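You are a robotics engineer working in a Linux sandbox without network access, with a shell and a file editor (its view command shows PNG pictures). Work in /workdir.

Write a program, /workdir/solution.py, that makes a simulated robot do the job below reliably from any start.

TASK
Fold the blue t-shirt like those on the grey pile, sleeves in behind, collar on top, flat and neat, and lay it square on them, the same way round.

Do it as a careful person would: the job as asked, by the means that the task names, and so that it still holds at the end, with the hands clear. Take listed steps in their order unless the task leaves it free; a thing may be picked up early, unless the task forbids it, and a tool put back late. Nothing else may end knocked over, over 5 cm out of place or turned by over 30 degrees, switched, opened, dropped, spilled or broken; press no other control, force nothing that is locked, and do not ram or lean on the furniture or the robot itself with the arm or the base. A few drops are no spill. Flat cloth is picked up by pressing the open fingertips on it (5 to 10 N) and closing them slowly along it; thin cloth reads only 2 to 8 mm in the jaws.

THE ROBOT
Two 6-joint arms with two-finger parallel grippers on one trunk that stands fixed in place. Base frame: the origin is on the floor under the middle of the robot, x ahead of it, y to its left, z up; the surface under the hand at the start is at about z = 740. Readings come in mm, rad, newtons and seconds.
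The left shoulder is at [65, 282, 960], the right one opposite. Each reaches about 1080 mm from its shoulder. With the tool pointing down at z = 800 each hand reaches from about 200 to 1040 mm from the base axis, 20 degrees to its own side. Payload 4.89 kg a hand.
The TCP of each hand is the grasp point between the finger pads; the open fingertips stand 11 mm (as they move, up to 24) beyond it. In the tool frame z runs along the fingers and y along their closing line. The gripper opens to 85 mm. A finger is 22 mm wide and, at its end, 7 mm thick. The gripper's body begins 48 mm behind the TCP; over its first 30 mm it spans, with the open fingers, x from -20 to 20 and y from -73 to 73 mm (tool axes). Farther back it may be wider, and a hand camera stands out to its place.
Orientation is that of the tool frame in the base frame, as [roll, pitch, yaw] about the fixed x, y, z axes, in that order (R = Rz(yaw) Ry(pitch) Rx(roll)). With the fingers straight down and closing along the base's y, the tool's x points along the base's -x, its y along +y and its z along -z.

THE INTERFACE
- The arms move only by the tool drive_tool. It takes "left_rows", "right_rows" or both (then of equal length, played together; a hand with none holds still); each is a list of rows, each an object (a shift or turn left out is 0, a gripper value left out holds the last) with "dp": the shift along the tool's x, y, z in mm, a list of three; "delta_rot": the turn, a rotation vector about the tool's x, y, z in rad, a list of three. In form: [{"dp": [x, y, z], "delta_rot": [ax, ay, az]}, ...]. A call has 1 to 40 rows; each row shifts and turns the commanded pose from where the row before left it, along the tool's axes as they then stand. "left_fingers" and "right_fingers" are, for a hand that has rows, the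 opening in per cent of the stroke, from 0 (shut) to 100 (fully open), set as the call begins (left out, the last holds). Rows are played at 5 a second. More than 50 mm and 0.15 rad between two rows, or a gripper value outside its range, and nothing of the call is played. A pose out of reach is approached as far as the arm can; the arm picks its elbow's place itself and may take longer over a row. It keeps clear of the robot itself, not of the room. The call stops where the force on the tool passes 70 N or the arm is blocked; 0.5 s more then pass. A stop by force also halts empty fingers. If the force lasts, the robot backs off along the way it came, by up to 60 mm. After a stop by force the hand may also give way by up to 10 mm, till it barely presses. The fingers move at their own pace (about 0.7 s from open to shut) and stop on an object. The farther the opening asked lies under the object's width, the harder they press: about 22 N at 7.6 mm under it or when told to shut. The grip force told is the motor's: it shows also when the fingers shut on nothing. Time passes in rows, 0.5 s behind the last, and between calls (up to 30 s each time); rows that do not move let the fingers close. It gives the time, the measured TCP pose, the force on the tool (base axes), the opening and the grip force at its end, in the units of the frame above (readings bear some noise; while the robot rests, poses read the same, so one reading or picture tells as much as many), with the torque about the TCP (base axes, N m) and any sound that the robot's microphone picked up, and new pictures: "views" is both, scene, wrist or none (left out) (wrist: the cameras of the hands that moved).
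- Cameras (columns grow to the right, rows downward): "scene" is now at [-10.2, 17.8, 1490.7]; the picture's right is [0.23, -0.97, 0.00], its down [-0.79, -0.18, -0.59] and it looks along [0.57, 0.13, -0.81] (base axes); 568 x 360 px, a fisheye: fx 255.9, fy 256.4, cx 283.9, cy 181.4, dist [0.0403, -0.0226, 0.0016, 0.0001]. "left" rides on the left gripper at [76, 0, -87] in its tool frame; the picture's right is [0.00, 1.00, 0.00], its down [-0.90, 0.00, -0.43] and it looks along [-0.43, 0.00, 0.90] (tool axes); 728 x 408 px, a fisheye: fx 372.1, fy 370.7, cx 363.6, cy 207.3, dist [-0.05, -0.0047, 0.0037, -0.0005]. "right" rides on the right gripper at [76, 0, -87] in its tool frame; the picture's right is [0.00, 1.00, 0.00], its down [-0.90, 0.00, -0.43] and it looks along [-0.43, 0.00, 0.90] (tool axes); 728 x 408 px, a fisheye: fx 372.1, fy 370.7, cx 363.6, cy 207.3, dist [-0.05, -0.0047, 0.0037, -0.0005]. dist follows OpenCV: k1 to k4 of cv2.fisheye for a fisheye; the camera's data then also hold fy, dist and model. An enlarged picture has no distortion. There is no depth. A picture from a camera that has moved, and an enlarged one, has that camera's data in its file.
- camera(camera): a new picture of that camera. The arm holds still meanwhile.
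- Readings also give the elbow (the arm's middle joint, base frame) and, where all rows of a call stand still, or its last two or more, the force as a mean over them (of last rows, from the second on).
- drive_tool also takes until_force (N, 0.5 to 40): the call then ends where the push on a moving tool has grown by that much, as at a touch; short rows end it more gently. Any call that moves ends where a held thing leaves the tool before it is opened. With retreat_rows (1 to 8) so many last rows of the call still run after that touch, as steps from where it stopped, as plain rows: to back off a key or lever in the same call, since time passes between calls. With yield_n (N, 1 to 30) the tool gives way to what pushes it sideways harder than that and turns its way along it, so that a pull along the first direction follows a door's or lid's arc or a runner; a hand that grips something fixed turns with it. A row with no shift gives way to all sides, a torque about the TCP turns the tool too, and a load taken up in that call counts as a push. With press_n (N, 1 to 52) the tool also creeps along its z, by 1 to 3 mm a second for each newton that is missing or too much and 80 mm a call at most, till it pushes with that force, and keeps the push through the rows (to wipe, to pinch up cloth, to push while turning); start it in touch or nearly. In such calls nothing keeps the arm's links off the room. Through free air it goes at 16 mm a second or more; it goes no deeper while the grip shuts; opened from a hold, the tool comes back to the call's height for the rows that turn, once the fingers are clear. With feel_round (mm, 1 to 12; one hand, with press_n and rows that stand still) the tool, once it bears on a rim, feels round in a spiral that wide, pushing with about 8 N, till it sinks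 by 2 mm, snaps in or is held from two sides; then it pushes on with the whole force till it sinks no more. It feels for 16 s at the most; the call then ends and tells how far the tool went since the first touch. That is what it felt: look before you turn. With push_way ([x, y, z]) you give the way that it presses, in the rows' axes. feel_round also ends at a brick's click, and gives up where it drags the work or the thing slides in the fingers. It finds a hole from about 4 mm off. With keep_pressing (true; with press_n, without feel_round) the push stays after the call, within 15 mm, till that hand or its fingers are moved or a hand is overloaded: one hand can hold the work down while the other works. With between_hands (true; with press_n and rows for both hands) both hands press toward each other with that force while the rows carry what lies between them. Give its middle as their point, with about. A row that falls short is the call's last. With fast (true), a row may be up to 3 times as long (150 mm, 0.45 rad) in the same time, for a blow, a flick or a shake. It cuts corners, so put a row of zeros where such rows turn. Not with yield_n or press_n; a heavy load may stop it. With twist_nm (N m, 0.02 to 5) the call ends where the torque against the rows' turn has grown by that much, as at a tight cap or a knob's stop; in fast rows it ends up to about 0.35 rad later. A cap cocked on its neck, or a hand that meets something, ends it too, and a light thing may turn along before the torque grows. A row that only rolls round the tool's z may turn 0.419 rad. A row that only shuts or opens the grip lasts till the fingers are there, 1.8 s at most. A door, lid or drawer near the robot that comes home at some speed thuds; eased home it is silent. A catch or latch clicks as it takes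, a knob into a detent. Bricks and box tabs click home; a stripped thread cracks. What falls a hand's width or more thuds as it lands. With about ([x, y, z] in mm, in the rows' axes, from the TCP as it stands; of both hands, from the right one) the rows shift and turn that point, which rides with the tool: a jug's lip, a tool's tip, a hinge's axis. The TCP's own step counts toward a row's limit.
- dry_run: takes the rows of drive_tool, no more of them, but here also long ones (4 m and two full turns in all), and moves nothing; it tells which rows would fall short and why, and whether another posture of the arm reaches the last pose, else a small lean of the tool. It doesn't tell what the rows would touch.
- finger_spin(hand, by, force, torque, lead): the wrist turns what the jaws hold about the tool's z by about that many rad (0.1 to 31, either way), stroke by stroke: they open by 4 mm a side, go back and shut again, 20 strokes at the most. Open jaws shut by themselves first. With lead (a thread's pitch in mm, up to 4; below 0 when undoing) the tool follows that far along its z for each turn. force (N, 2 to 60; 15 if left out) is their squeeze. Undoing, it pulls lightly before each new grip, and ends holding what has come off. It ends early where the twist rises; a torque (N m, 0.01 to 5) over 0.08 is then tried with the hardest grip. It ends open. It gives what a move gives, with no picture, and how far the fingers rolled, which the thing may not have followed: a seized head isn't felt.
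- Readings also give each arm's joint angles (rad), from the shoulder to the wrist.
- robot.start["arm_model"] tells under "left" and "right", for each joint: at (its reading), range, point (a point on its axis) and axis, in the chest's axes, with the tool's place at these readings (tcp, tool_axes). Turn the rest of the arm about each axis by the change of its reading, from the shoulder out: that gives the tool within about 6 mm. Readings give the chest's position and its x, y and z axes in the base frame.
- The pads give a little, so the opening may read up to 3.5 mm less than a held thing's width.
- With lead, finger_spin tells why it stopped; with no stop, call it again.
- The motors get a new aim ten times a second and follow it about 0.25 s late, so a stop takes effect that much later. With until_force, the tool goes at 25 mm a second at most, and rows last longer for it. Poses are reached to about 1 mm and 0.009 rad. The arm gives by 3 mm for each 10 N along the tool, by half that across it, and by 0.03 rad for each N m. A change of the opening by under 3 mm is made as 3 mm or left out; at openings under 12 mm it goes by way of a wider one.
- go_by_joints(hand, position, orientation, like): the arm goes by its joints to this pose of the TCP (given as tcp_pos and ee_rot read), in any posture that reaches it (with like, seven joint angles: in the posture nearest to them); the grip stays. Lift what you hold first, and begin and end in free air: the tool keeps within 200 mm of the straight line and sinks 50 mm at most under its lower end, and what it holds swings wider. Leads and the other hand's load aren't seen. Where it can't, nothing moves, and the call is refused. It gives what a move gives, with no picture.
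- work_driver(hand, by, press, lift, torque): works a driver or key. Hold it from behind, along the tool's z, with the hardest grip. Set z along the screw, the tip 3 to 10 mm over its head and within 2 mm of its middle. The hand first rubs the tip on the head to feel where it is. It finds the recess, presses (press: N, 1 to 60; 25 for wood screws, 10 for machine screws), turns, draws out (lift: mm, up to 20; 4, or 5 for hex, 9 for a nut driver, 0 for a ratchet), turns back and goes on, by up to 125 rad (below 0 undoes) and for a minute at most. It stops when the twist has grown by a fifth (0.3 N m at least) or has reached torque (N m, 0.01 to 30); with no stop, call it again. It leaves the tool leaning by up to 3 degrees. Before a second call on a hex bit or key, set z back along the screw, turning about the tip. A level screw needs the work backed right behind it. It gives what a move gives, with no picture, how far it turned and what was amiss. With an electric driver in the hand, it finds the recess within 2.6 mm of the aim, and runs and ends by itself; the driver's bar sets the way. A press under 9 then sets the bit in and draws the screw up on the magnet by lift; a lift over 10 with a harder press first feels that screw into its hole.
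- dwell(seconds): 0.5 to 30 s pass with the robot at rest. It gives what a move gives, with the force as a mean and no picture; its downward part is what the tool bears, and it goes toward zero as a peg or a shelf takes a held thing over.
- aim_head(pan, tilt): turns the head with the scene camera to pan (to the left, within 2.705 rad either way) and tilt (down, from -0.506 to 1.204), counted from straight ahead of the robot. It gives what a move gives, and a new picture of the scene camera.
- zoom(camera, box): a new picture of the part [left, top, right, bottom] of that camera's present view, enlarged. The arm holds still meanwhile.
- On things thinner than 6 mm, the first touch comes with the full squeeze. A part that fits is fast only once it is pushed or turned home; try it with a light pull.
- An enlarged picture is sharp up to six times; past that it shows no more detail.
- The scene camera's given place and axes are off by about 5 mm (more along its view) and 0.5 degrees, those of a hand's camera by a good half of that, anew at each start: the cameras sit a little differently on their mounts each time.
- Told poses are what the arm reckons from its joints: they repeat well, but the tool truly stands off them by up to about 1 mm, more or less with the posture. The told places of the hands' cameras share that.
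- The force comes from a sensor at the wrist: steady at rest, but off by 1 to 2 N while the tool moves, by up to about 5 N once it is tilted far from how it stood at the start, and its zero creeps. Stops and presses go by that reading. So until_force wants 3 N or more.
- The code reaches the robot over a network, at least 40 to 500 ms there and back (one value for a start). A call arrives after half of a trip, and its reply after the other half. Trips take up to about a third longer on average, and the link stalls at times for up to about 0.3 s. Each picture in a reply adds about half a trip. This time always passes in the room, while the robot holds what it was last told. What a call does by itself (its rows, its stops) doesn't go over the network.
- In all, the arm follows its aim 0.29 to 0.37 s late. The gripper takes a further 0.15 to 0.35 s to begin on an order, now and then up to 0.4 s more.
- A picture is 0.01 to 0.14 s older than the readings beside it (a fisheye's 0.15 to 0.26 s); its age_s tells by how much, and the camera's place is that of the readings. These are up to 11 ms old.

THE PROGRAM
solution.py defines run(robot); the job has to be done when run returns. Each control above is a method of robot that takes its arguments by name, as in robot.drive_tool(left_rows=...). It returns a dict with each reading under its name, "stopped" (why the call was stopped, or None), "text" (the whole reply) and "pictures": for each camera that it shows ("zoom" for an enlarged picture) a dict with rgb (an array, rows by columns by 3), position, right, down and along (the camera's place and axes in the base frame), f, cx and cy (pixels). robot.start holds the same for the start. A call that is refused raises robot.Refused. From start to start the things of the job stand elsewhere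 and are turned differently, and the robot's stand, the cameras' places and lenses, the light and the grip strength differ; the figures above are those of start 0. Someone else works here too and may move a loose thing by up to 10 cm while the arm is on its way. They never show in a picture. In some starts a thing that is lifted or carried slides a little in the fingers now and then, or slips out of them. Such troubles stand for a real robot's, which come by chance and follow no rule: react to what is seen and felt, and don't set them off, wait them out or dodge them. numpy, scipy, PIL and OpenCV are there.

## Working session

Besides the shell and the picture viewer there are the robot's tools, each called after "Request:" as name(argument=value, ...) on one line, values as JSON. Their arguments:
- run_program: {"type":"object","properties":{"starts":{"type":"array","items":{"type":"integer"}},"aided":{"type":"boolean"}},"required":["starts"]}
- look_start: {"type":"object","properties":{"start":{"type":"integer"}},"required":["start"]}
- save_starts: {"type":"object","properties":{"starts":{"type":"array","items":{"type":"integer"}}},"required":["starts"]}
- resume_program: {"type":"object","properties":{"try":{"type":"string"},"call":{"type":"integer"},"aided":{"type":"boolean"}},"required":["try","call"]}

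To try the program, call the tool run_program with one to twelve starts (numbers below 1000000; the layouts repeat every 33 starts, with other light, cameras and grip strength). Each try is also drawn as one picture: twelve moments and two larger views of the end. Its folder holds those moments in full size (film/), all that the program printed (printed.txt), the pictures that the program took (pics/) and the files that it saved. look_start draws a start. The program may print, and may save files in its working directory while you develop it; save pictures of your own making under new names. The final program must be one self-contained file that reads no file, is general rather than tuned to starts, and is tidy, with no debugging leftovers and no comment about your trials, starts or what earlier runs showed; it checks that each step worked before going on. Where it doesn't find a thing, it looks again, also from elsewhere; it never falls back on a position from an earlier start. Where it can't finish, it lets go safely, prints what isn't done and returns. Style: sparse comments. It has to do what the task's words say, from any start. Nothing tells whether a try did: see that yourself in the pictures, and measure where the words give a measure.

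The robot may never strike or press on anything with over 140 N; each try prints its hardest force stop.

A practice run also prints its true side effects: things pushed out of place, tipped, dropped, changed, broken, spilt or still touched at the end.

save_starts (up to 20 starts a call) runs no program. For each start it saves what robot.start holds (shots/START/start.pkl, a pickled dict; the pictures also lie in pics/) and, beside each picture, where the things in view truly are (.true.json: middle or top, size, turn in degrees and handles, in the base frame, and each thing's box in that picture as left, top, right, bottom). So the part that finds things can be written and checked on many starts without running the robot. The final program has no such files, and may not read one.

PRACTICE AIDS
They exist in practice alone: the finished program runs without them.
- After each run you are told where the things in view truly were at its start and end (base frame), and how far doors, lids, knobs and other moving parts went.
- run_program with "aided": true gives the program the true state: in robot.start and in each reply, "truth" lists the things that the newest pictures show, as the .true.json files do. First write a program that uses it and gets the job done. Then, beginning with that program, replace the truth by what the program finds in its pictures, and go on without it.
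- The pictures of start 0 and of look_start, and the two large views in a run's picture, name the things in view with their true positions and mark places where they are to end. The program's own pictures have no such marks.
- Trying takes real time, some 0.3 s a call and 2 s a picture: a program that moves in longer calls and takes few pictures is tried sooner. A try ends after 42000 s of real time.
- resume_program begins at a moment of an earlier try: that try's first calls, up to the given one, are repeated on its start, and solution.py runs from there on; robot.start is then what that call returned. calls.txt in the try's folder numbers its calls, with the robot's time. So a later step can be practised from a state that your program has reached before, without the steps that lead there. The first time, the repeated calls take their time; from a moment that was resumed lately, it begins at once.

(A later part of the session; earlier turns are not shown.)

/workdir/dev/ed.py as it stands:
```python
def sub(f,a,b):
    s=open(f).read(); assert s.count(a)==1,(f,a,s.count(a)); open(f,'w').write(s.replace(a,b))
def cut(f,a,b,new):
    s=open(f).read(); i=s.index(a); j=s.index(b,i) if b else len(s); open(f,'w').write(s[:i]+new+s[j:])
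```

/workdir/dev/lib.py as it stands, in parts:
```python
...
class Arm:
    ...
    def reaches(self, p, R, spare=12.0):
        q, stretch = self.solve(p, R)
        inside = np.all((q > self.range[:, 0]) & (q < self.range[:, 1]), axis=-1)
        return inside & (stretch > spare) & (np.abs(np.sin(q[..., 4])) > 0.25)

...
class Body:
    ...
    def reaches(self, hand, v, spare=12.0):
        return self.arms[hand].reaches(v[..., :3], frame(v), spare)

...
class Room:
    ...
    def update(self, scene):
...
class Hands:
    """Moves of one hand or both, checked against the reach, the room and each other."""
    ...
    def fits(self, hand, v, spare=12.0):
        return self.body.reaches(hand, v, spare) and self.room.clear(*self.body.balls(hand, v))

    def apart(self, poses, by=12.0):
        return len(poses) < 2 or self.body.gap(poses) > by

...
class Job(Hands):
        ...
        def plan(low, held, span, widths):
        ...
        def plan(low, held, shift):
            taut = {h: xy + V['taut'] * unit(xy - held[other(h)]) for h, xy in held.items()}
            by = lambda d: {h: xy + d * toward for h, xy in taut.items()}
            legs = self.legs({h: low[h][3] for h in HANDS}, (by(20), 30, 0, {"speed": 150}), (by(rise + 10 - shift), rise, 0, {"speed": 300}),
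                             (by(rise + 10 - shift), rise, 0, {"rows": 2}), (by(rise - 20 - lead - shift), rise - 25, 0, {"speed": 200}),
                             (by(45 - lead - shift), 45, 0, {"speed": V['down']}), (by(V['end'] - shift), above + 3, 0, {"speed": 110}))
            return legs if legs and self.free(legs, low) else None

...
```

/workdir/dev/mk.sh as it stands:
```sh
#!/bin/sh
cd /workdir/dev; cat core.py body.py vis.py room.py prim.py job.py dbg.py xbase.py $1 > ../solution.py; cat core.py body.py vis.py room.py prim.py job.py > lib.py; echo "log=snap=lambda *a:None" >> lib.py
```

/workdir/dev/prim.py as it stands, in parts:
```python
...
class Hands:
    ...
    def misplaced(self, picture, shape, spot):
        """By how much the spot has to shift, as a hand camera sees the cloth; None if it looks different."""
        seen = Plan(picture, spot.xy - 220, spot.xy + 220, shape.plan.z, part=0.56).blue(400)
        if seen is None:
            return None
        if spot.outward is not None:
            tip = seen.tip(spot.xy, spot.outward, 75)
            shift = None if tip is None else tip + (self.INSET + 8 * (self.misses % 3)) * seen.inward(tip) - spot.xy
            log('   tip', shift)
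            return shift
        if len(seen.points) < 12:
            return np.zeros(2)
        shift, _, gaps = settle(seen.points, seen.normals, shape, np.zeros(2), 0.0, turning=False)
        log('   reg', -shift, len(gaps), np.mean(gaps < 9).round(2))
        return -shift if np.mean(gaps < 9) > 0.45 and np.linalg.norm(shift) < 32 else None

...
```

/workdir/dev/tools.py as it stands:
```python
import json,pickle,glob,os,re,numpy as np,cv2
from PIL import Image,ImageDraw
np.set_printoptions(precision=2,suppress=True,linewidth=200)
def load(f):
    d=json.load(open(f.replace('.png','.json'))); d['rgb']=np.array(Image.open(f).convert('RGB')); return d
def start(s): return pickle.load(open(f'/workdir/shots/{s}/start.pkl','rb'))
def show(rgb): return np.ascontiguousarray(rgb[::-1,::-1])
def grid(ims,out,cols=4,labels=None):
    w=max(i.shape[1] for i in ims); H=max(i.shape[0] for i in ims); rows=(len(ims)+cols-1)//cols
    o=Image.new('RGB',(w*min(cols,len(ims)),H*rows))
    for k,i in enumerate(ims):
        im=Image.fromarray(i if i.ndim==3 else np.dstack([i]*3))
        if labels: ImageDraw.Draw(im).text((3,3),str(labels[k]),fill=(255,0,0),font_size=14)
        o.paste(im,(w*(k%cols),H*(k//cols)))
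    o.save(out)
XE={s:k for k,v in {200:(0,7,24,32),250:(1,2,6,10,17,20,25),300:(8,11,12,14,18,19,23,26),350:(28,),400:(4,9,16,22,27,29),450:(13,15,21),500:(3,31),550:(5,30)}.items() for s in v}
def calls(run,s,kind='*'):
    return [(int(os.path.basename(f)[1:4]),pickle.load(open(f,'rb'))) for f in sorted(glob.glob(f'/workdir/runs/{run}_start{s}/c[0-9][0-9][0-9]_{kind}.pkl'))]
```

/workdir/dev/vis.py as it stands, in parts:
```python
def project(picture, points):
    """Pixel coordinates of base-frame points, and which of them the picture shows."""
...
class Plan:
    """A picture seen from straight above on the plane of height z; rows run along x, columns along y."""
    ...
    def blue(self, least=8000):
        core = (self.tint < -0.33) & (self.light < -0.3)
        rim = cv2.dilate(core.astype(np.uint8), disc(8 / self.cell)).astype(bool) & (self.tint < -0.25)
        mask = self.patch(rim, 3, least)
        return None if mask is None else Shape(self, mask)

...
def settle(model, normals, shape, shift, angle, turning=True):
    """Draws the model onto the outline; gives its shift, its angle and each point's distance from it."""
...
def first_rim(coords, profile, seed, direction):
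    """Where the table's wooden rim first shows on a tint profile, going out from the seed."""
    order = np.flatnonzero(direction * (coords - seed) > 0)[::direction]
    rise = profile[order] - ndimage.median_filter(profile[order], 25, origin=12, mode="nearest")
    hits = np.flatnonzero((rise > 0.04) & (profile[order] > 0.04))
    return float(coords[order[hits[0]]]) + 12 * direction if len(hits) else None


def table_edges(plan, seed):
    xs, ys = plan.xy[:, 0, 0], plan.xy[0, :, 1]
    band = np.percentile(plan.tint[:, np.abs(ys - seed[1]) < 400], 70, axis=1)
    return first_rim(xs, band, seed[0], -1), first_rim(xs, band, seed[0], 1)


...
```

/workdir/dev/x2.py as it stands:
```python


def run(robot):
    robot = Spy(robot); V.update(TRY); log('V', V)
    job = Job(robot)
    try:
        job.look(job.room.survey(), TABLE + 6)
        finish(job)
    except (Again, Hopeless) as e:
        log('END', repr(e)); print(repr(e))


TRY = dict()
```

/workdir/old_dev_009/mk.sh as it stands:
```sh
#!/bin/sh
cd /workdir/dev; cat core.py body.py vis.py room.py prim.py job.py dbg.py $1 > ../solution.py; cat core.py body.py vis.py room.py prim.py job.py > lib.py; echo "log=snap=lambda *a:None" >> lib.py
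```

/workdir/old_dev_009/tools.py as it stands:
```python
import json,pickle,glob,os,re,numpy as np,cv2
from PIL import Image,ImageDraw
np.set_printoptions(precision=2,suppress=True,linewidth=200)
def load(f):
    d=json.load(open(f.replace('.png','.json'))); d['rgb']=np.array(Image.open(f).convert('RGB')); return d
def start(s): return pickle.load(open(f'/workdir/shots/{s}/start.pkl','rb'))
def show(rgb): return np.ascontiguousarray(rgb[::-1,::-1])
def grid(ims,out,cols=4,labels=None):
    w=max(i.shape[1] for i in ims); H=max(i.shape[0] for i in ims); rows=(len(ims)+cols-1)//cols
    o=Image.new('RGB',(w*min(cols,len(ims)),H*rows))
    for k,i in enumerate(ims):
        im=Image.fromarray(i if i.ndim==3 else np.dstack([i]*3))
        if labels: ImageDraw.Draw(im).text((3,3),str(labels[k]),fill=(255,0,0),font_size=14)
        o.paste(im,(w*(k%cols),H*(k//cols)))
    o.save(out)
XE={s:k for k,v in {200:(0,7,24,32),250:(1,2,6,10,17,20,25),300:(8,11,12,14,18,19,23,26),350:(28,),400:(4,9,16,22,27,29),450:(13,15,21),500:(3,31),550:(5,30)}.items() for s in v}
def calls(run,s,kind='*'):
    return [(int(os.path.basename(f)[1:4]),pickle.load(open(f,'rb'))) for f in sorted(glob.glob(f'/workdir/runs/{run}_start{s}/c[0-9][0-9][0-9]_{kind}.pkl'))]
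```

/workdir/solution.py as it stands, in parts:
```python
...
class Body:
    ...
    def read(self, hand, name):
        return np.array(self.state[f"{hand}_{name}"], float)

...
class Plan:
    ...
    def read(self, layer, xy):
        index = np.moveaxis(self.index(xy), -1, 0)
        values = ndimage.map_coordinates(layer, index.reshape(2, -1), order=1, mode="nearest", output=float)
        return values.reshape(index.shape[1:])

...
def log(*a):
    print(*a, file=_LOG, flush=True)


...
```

```bash
cd /workdir/dev && python3 - <<'E'
from tools import *; from lib import *
d=pickle.load(open('/workdir/runs/015_start6/c005_drive_tool.pkl','rb')); ims=[]
for h,xy in (('left',np.array([643,216.])),('right',np.array([490,214.]))):
    pl=Plan(d['pictures'][h],xy-220,xy+220,746,part=0.56); print(pl.blue(400), np.percentile(pl.tint[pl.seen],[5,50,95]), np.percentile(pl.light[pl.seen],[5,50,95]))
    ims.append(d['pictures'][h]['rgb'])
grid(ims,'/workdir/pics/a.png',2)
E
```

```text
<lib.Shape object at 0x7fa57a99d160> [-0.49 -0.48 -0.43] [-1.32 -0.88 -0.7 ]
None [-0.    0.03  0.54] [-0.61 -0.24  0.26]
```

View /workdir/pics/a.png

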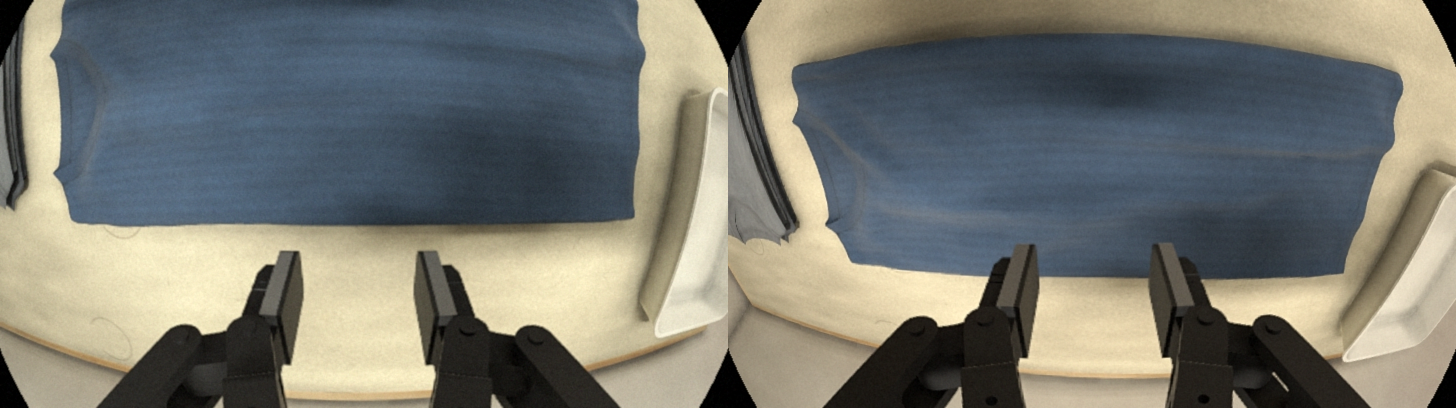

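```bash
cd /workdir/dev && python3 - <<'E'
from ed import *
sub('prim.py','spot.xy - 220, spot.xy + 220, shape.plan.z, part=0.56)','spot.xy - 400, spot.xy + 400, shape.plan.z, part=0.56)')
sub('prim.py','''        if len(seen.points) < 12:
            return np.zeros(2)
        shift, _, gaps = settle(seen.points, seen.normals, shape''','''        near = np.argsort(np.linalg.norm(seen.points - spot.xy, axis=1))[:220]
        if len(near) < 12:
            return np.zeros(2)
        shift, _, gaps = settle(seen.points[near], seen.normals[near], shape''')
E
sh mk.sh x2.py
cat > res.py <<'E'
"""res.py RUN_startS ...: scene pictures of the last steps and the top view"""
import sys; from tools import *
rows=[]
for d in sys.argv[1:]:
    run,s=d.split(':'); C=[c for k,c in calls(run,s,'drive_tool') if 'scene' in c['pictures']][-5:-2]
    ims=[cv2.resize(c['pictures']['scene']['rgb'][40:330,130:520],None,fx=.93,fy=.93,interpolation=cv2.INTER_AREA) for c in C]
    f=f'/workdir/runs/{run}_start{s}/top.png'
    if os.path.exists(f): ims.append(np.array(Image.open(f).convert('RGB')))
    rows.append(np.hstack([np.pad(i,((0,270-len(i)),(0,0),(0,0))) for i in ims]))
grid(rows,'/workdir/pics/a.png',1,sys.argv[1:])
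E
```

```text
(no output)
```

Request:
resume_program(try="010_start6", call=94, aided=true)

```text
start 6: the program ran to its end; ended at 234 s after 15 calls; force stops 0; side effects: none; picture: runs/016_start6/film.png
truly, at the start (base frame, mm): blue work t-shirt middle [529.0, 138.0, 779.0], its own corners (two of the hem, then the upper outer ends) [[434.0, 231.0, 742.0], [495.0, 175.0, 742.0], [487.0, 82.0, 741.0], [509.0, 282.0, 741.0]], the middle of its top edge [633.0, 77.0, 742.0], 14% lying open; folded work t-shirt middle [510.0, -376.0, 769.0], turned -85.0 degrees; folded work t-shirt middle [525.0, -366.0, 749.0], turned -88.0 degrees
truly, at the end (base frame, mm): blue work t-shirt middle [504.0, -386.0, 792.0], its own corners (two of the hem, then the upper outer ends) [[592.0, -238.0, 789.0], [630.0, -487.0, 790.0], [594.0, -392.0, 785.0], [637.0, -286.0, 780.0]], the middle of its top edge [691.0, -420.0, 781.0], 32% lying open
off -2 -12 ang -3.6 size 309 370 ext -197 180 -183 174
```

```bash
cd /workdir/dev; cat ../runs/016_start6/log.txt | cut -c1-130 | grep -v '^    T\|^V' | tail -n +8; rm -f ../pics/a.png; python3 res.py 016:6
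```

```text
PILE [ 509.53 -371.87] [1.   0.07] 276 353
   onto [643.48 216.31] [490.25 214.49] 250 0 0.1 0.2 0.2 0.0 0.6 0.0 0.0 0.2
#5 drive_tool {'left_rows': 6, 'right_rows': 6, 'views': 'wrist', 'left_fingers': 49.41, 'right_fingers': 49.41, 'fast': True} rea
    left [645.8, 215.3, 973.4] F [-0.2, 0.5, -1.3] w 42.2 g 0.1
    right [485.3, 215.1, 972.8] F [-0.1, 0.9, -0.2] w 41.4 g 0.0
   reg [-4.89 -3.74] 214 0.87
   reg [-0.98  0.83] 220 0.97
#6 drive_tool {'left_rows': 4, 'right_rows': 4, 'fast': True} real 6/15 clock 205.0
    left [642.5, 213.3, 771.7] F [0.3, 0.2, -0.7] w 42.2 g 0.1
    right [483.5, 214.9, 772.1] F [0.1, 0.9, 0.4] w 41.4 g 0.1
#7 drive_tool {'left_rows': 3, 'right_rows': 3, 'press_n': 7.0} real 17/32 clock 206.4
    left [641.1, 212.0, 766.3] F [0.4, 1.3, 9.3] w 42.5 g 1.4
    right [485.1, 215.8, 768.0] F [-1.7, -0.6, 6.6] w 42.2 g 0.4
#8 drive_tool {'left_rows': 4, 'right_rows': 4, 'press_n': 7.0, 'left_fingers': 0, 'right_fingers': 0} real 100/132 clock 212.8
    left [640.9, 212.0, 768.4] F [-1.5, 0.6, 6.4] w 3.7 g 10.2
    right [485.9, 216.1, 770.5] F [1.2, -0.4, 7.5] w 5.9 g 16.0
#9 drive_tool {'left_rows': 2, 'right_rows': 2, 'left_fingers': 0, 'right_fingers': 0} real 30/162 clock 214.6
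    left [640.8, 212.5, 769.5] F [0.1, 0.3, 0.5] w 3.3 g 9.8
    right [485.0, 215.2, 771.0] F [0.1, 0.4, 2.5] w 4.8 g 42.6
#10 drive_tool {'left_rows': 13, 'right_rows': 13, 'views': 'scene'} real 51/213 clock 218.2
    left [646.3, -36.2, 1184.1] F [-0.1, 0.5, -1.7] w 3.0 g 8.6
    right [489.2, -36.4, 1183.9] F [0.1, 0.9, -1.3] w 4.8 g 42.7
#11 drive_tool {'left_rows': 20, 'right_rows': 20, 'views': 'scene', 'fast': True} real 61/274 clock 223.0
    left [685.4, -275.5, 1176.2] F [0.7, -1.2, 2.2] w 2.2 g 7.2
    right [699.7, -438.8, 1179.8] F [-0.7, 0.7, -0.5] w 4.4 g 43.0
#12 drive_tool {'left_rows': 16, 'right_rows': 16, 'views': 'scene'} real 62/336 clock 227.2
    left [334.1, -311.5, 816.8] F [0.8, 0.5, -0.2] w 3.0 g 7.0
    right [342.4, -467.4, 818.2] F [1.5, 1.1, 2.0] w 4.4 g 42.9
#13 drive_tool {'left_rows': 12, 'right_rows': 12, 'views': 'scene', 'left_fingers': 37.65, 'right_fingers': 37.65, 'fast': True} 
    left [417.9, 380.6, 1268.9] F [0.1, 0.2, -0.5] w 31.4 g 0.1
    right [379.9, -331.0, 1268.9] F [-0.4, 0.6, 0.1] w 32.6 g 0.1
#14 drive_tool {'right_rows': 6, 'views': 'wrist', 'right_fingers': 100, 'fast': True} real 2/367 clock 232.7
    right [504.0, -281.6, 1184.1] F [-0.6, 0.8, 0.0] w 85.1 g 0.0
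PLACED off -2 -12 ang -3.6 size 309 370 ext -197 180 -183 174
#15 drive_tool {'left_rows': 4, 'right_rows': 4, 'views': 'scene', 'fast': True} real 1/368 clock 234.4
    left [420.0, 380.4, 1270.3] F [0.2, -0.1, -0.5] w 31.4 g 0.1
    right [379.8, -330.2, 1269.9] F [0.3, 1.0, -0.5] w 85.1 g 0.1
```

View /workdir/pics/a.png

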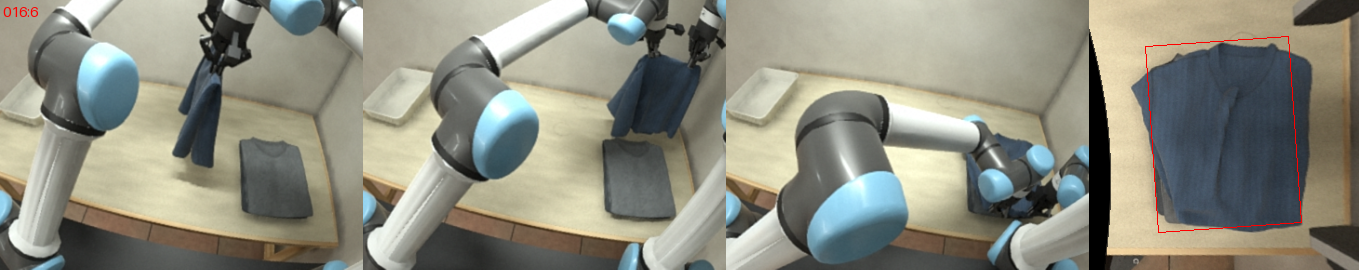

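```bash
cd /workdir/dev && python3 - <<'E'
from tools import *
C=dict(calls('016',6,'drive_tool'))
a=cv2.resize(C[14]['pictures']['right']['rgb'][20:330,180:560],None,fx=1.8,fy=1.8,interpolation=cv2.INTER_CUBIC)
b=cv2.resize(C[11]['pictures']['scene']['rgb'][80:210,390:510],None,fx=4.3,fy=4.3,interpolation=cv2.INTER_CUBIC)
c=cv2.resize(C[10]['pictures']['scene']['rgb'][90:230,290:400],None,fx=4,fy=4,interpolation=cv2.INTER_CUBIC)
Image.fromarray(np.hstack([x[:555] for x in (a,b,c)])).save('/workdir/pics/a.png')
E
```

```text
(no output)
```

View /workdir/pics/a.png

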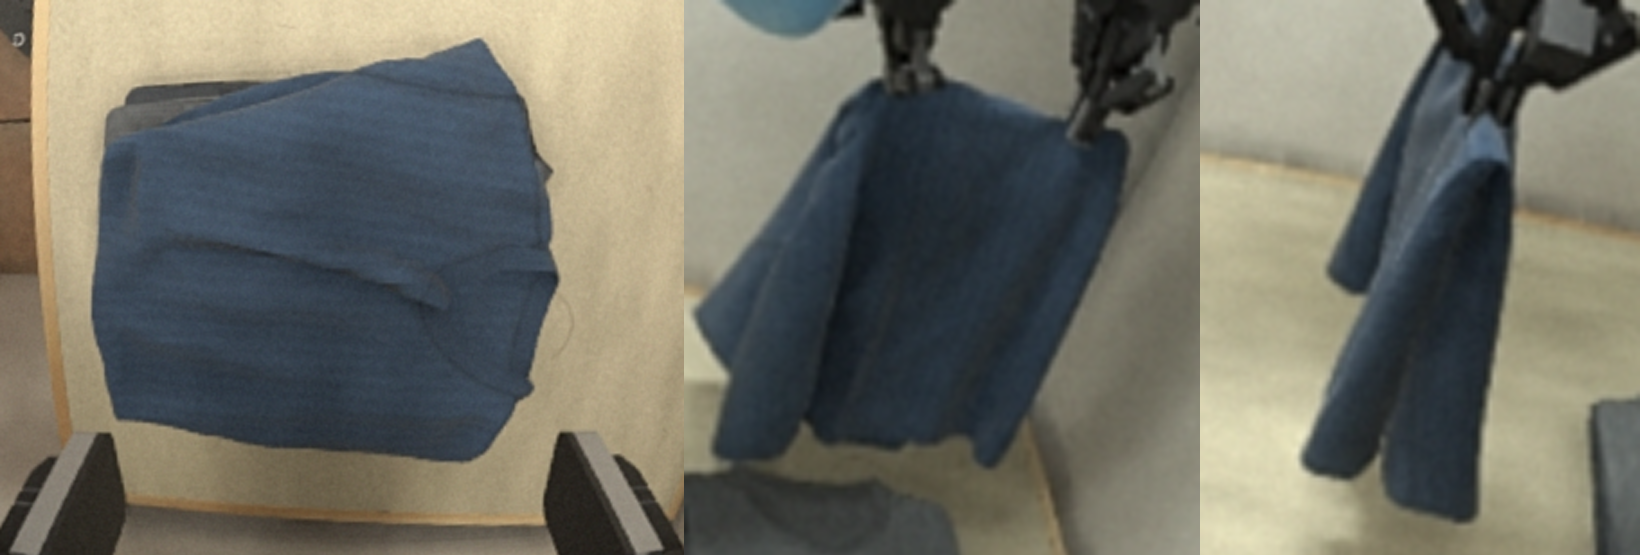

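```bash
cd /workdir/dev && cat > try.sh <<'E'
#!/bin/sh
cd /workdir/dev; sh mk.sh ${2:-x2.py}; echo "TRY = dict($1)" >> ../solution.py
E
cat > pin.py <<'E'
import re,sys
for d in sys.argv[1:]:
    run,s=d.split(':'); T=open(f'/workdir/runs/{run}_start{s}/log.txt').read(); out=[]
    for b in T.split('\n#'):
        W=re.findall(r'(left|right) \[(.*?)\] F \[(.*?)\] w ([\d.]+) g ([\d.]+)',b)
        if any(float(w[3])<15 for w in W): out.append(','.join(f"{w[3]}/{float(w[4]):.0f}" for w in W))
        elif out and out[-1]!='|': out.append('|')
    print(d,*out,*re.findall(r'(?:PLACED|END|AGAIN) (.*)',T))
E
sh try.sh "open2=75., press=10., edge2=35"
```

```text
(no output)
```

Request:
resume_program(try="010_start6", call=94)

```text
start 6: the program ran to its end; ended at 235 s after 15 calls; force stops 0; side effects: none; picture: runs/017_start6/film.png
truly, at the start (base frame, mm): blue work t-shirt middle [529.0, 138.0, 779.0], its own corners (two of the hem, then the upper outer ends) [[434.0, 231.0, 742.0], [495.0, 175.0, 742.0], [487.0, 82.0, 741.0], [509.0, 282.0, 741.0]], the middle of its top edge [633.0, 77.0, 742.0], 14% lying open; folded work t-shirt middle [510.0, -376.0, 769.0], turned -85.0 degrees; folded work t-shirt middle [525.0, -366.0, 749.0], turned -88.0 degrees
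truly, at the end (base frame, mm): blue work t-shirt middle [476.0, -383.0, 791.0], its own corners (two of the hem, then the upper outer ends) [[610.0, -234.0, 783.0], [614.0, -469.0, 787.0], [597.0, -414.0, 788.0], [547.0, -354.0, 784.0]], the middle of its top edge [664.0, -371.0, 781.0], 32% lying open
off -13 -6 ang 1.2 size 313 365 ext -206 161 -169 158
```

```bash
cd /workdir/dev && sh try.sh "open2=60., press=5., edge2=18, taut2=6"
```

```text
(no output)
```

Request:
resume_program(try="010_start6", call=94, aided=true)

```text
start 6: the program ran to its end; ended at 200 s after 4 calls; force stops 0; side effects: none; picture: runs/018_start6/film.png
truly, at the start (base frame, mm): blue work t-shirt middle [529.0, 138.0, 779.0], its own corners (two of the hem, then the upper outer ends) [[434.0, 231.0, 742.0], [495.0, 175.0, 742.0], [487.0, 82.0, 741.0], [509.0, 282.0, 741.0]], the middle of its top edge [633.0, 77.0, 742.0], 14% lying open; folded work t-shirt middle [510.0, -376.0, 769.0], turned -85.0 degrees; folded work t-shirt middle [525.0, -366.0, 749.0], turned -88.0 degrees
truly, at the end (base frame, mm): blue work t-shirt middle [562.0, 170.0, 747.0], its own corners (two of the hem, then the upper outer ends) [[609.0, 535.0, 742.0], [504.0, 529.0, 742.0], [619.0, -24.0, 747.0], [508.0, -5.0, 741.0]], the middle of its top edge [565.0, -136.0, 742.0], 53% lying open; folded work t-shirt middle [510.0, -376.0, 769.0], turned -85.0 degrees; folded work t-shirt middle [525.0, -366.0, 749.0], turned -88.0 degrees
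Again('the pile is out of reach')
```

```bash
cd /workdir/dev; rm -f ../pics/a.png; python3 res.py 017:6 018:6; python3 pin.py 017:6 018:6
```

```text
017:6 6.7/20,7.0/20 6.7/20,6.7/18 6.3/19,6.7/18 6.3/19,6.7/17 6.3/19,6.7/18 | off -13 -6 ang 1.2 size 313 365 ext -206 161 -169 158
018:6 Again('the pile is out of reach')Traceback (most recent call last):
  File "/workdir/dev/res.py", line 9, in <module>
    rows.append(np.hstack([np.pad(i,((0,270-len(i)),(0,0),(0,0))) for i in ims]))
                ~~~~~~~~~^^^^^^^^^^^^^^^^^^^^^^^^^^^^^^^^^^^^^^^^^^^^^^^^^^^^^^^
    return _nx.concatenate(arrs, 1, dtype=dtype, casting=casting)
           ~~~~~~~~~~~~~~~^^^^^^^^^^^^^^^^^^^^^^^^^^^^^^^^^^^^^^^
ValueError: need at least one array to concatenate
```

View /workdir/pics/a.png

```text
The path /workdir/pics/a.png does not exist. Please provide a valid path.
```

```bash
cd /workdir/dev; python3 res.py 017:6; cat > refake.py <<'E'
"""Replays the saved pictures of a resumed try to see why planning fails."""
import sys,collections; run,s=sys.argv[1].split(':'); sys.path.insert(0,'/workdir'); from tools import *
os.makedirs('/tmp/fake',exist_ok=True); os.chdir('/tmp/fake'); import solution as S
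C=dict(calls(run,s)); st=dict(start(int(s)%33))
class R:
    Refused=Exception; n=0; start=st
    def __getattr__(s,name):
        def f(**kw):
            R.n+=1; c=C[R.n]; return dict(c['state'],pictures=c['pictures'],truth=c['truth'])
        return f
st.update({k:v for k,v in C[1]['state'].items() if 'tcp' in k or 'ee_rot' in k})
ol,of,og=S.Hands.legs,S.Hands.free,S.Hands.grips; K=collections.Counter()
def legs(self,yaws,*ways):
    r=ol(self,yaws,*ways)
    if r is None:
        k=next(k for k in range(len(ways)) if ol(self,yaws,*ways[:k+1]) is None); K[f'leg{k}']+=1
    return r
def free(self,legs,start=None):
    r=of(self,legs,start)
    if not r:
        paths=self.body.paths(legs,start)
        for i,each in enumerate(zip(*paths.values())):
            p=dict(zip(paths,each)); bad=[h+(' reach' if not self.body.reaches(h,v,2.) else ' room') for h,v in p.items() if not self.fits(h,v,2.)]+['gap']*(not self.apart(p,5.))
            if bad: K[f'free {len(legs)} row{i} {bad} {[v.round(1).tolist() for v in p.values()]}']+=1; break
    return r
S.Hands.legs,S.Hands.free=legs,free
try: S.run(R())
except KeyError: print('planned')
for k,v in K.most_common(6): print(v,k)
E
python3 refake.py 018:6
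```

```text
Again('the pile is out of reach')
12 free 15 row36 ['right room'] [[596.4, -241.6, 1063.8, 1.6, 0.3, -0.2], [618.7, -482.4, 1065.4, 1.6, 0.0, -0.1]]
12 free 15 row35 ['right room'] [[625.4, -238.1, 1116.5, 1.6, 0.3, -0.3], [647.4, -480.4, 1118.4, 1.6, 0.1, -0.1]]
12 free 15 row34 ['right room'] [[625.4, -238.1, 1116.5, 1.6, 0.3, -0.3], [647.4, -480.4, 1118.4, 1.6, 0.1, -0.1]]
12 free 15 row34 ['right room'] [[598.3, -242.1, 1115.0, 1.6, 0.2, -0.2], [617.9, -482.4, 1115.8, 1.6, 0.1, -0.1]]
10 free 15 row36 ['right room'] [[624.4, -239.0, 1090.1, 1.6, 0.3, -0.2], [648.9, -480.1, 1091.9, 1.6, -0.0, -0.1]]
10 free 15 row35 ['right room'] [[596.4, -241.6, 1063.8, 1.6, 0.3, -0.2], [618.7, -482.4, 1065.4, 1.6, 0.0, -0.1]]
```

View /workdir/pics/a.png

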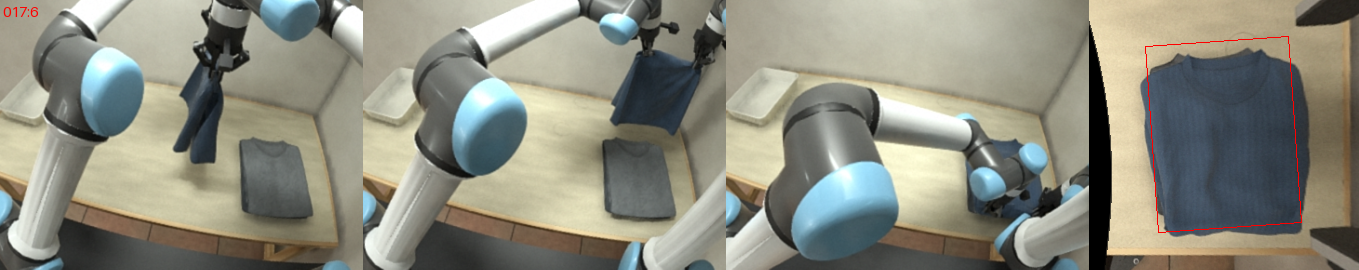

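```bash
cd /workdir/dev && cat > big.py <<'E'
import sys; from tools import *
rows=[]
for d in sys.argv[1:]:
    run,s=d.split(':'); C=calls(run,s,'drive_tool'); W=[c for k,c in C if 'right' in c['pictures']][-1]; S=[c for k,c in C if 'scene' in c['pictures']]
    a=cv2.resize(W['pictures']['right']['rgb'][30:320,195:535],None,fx=1.4,fy=1.4,interpolation=cv2.INTER_CUBIC)
    from lib import project
    def crop(c,p,r,f):
        pic=c['pictures']['scene']; u,v,_=project(pic,np.array([p])); u,v=int(u[0]),int(v[0]); im=np.pad(pic['rgb'],((200,200),(200,200),(0,0)))
        return cv2.resize(im[200+v-r:200+v+r,200+u-r:200+u+r],(406,406),interpolation=cv2.INTER_CUBIC)
    st=S[-4]['state']; mid=(np.array(st['left_tcp_pos'])+st['right_tcp_pos'])/2-[0,0,200]
    t=[t for t in W['truth'] if 'folded' in t['name']] if W.get('truth') else None
    st=S[-3]['state']; pm=(np.array(st['left_tcp_pos'])+st['right_tcp_pos'])/2+[180,0,-30]
    rows.append(np.hstack([a[:406],crop(S[-4],mid,65,3),crop(S[-2],pm,65,3)]))
grid(rows,'/workdir/pics/a.png',1,sys.argv[1:])
E
rm -f ../pics/a.png; python3 big.py 017:6
python3 - <<'E'
from tools import *; from lib import *; from piles import P
TC={1:-450,31:-300,5:-100,24:100,25:150,30:150,2:50,3:100,13:-50}
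for s in (0,4,6,8,9,10,19,12,13,14,16,2):
    pic=pickle.load(open(f'/workdir/runs/010_start{s}/c003_aim_head.pkl','rb'))['pictures']['scene']
    sh=Plan(pic,(150,-1300),(1350,1300),740,4.0).blue(); pl=Plan(pic,sh.centre-[520,600],sh.centre+[600,600],740,4.0); e=table_edges(pl,sh.centre)
    w=Plan(pic,(XE[s]+60,sh.centre[1]-1100),(XE[s]+640,sh.centre[1]+500),740,4.0)
    r=first_rim(w.xy[0,:,1],np.percentile(w.tint,70,axis=0),sh.centre[1]-500,-1)
    print(s,[x and round(x-XE[s]) for x in e],r and round(r-TC.get(s,0)),end=' | ')
E
```

```text
0 [7, 675] -759 | 4 [15, 707] -739 | 6 [None, 4] None | 8 [0, 676] -741 | 9 [7, 687] -764 | 10 [2, 682] -784 | 19 [-4, 680] -773 | 12 [None, None] None | 13 [5, 693] -769 | 14 [None, -7] None | 16 [2, 678] -753 | 2 [1, 693] -763 | 
```

View /workdir/pics/a.png

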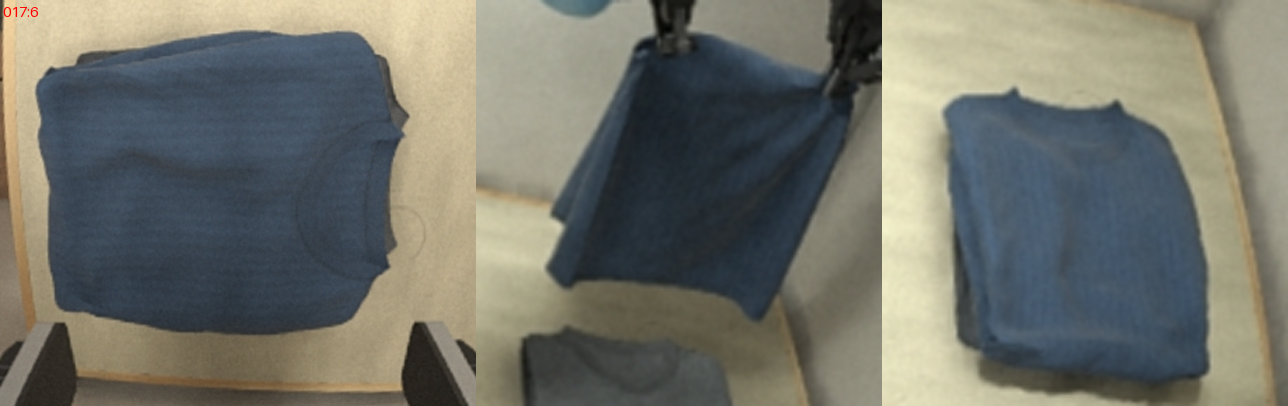

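```bash
cd /workdir; ls dev runs | head -150; wc -l dev/*.py; cat dev/mk.sh dev/try.sh
```

```text
dev:
big.py
body.py
chain.py
col.py
core.py
dbg.py
e2.py
e3.py
e4.py
e5.py
ed.py
fake.py
fview.py
grip.py
job.py
layouts.json
lg.sh
lib.py
mk.sh
mont.py
piles.py
pin.py
plans.py
prim.py
refake.py
res.py
room.py
seq.py
tools.py
try.sh
vis.py
why.py
x1.py
x2.py
xbase.py

runs:
002_start1
004_start0
005_start0
005_start12
005_start19
005_start8
006_start0
006_start10
006_start11
006_start12
006_start14
006_start17
006_start18
006_start19
006_start20
006_start6
006_start7
006_start8
007_start0
007_start1
007_start10
007_start2
007_start3
007_start4
007_start5
007_start6
007_start7
007_start8
007_start9
008_start30
008_start5
009_start0
009_start10
009_start12
009_start13
009_start14
009_start16
009_start19
009_start2
009_start4
009_start6
009_start8
009_start9
010_start0
010_start10
010_start12
010_start13
010_start14
010_start16
010_start19
010_start2
010_start4
010_start6
010_start8
010_start9
011_start6
012_start8
013_start8
014_start6
015_start6
016_start6
017_start6
018_start6
    14 dev/big.py
   103 dev/body.py
    42 dev/chain.py
    12 dev/col.py
   121 dev/core.py
    44 dev/dbg.py
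    23 dev/e2.py
    64 dev/e3.py
    11 dev/e4.py
    25 dev/e5.py
     4 dev/ed.py
   112 dev/fake.py
    19 dev/fview.py
    11 dev/grip.py
   351 dev/job.py
  1137 dev/lib.py
    13 dev/mont.py
    16 dev/piles.py
     8 dev/pin.py
    13 dev/plans.py
   183 dev/prim.py
    29 dev/refake.py
    10 dev/res.py
   103 dev/room.py
    15 dev/seq.py
    18 dev/tools.py
   275 dev/vis.py
    26 dev/why.py
    16 dev/x1.py
    13 dev/x2.py
    38 dev/xbase.py
  2869 total
#!/bin/sh
cd /workdir/dev; cat core.py body.py vis.py room.py prim.py job.py dbg.py xbase.py $1 > ../solution.py; cat core.py body.py vis.py room.py prim.py job.py > lib.py; echo "log=snap=lambda *a:None" >> lib.py
#!/bin/sh
cd /workdir/dev; sh mk.sh ${2:-x2.py}; echo "TRY = dict($1)" >> ../solution.py
```

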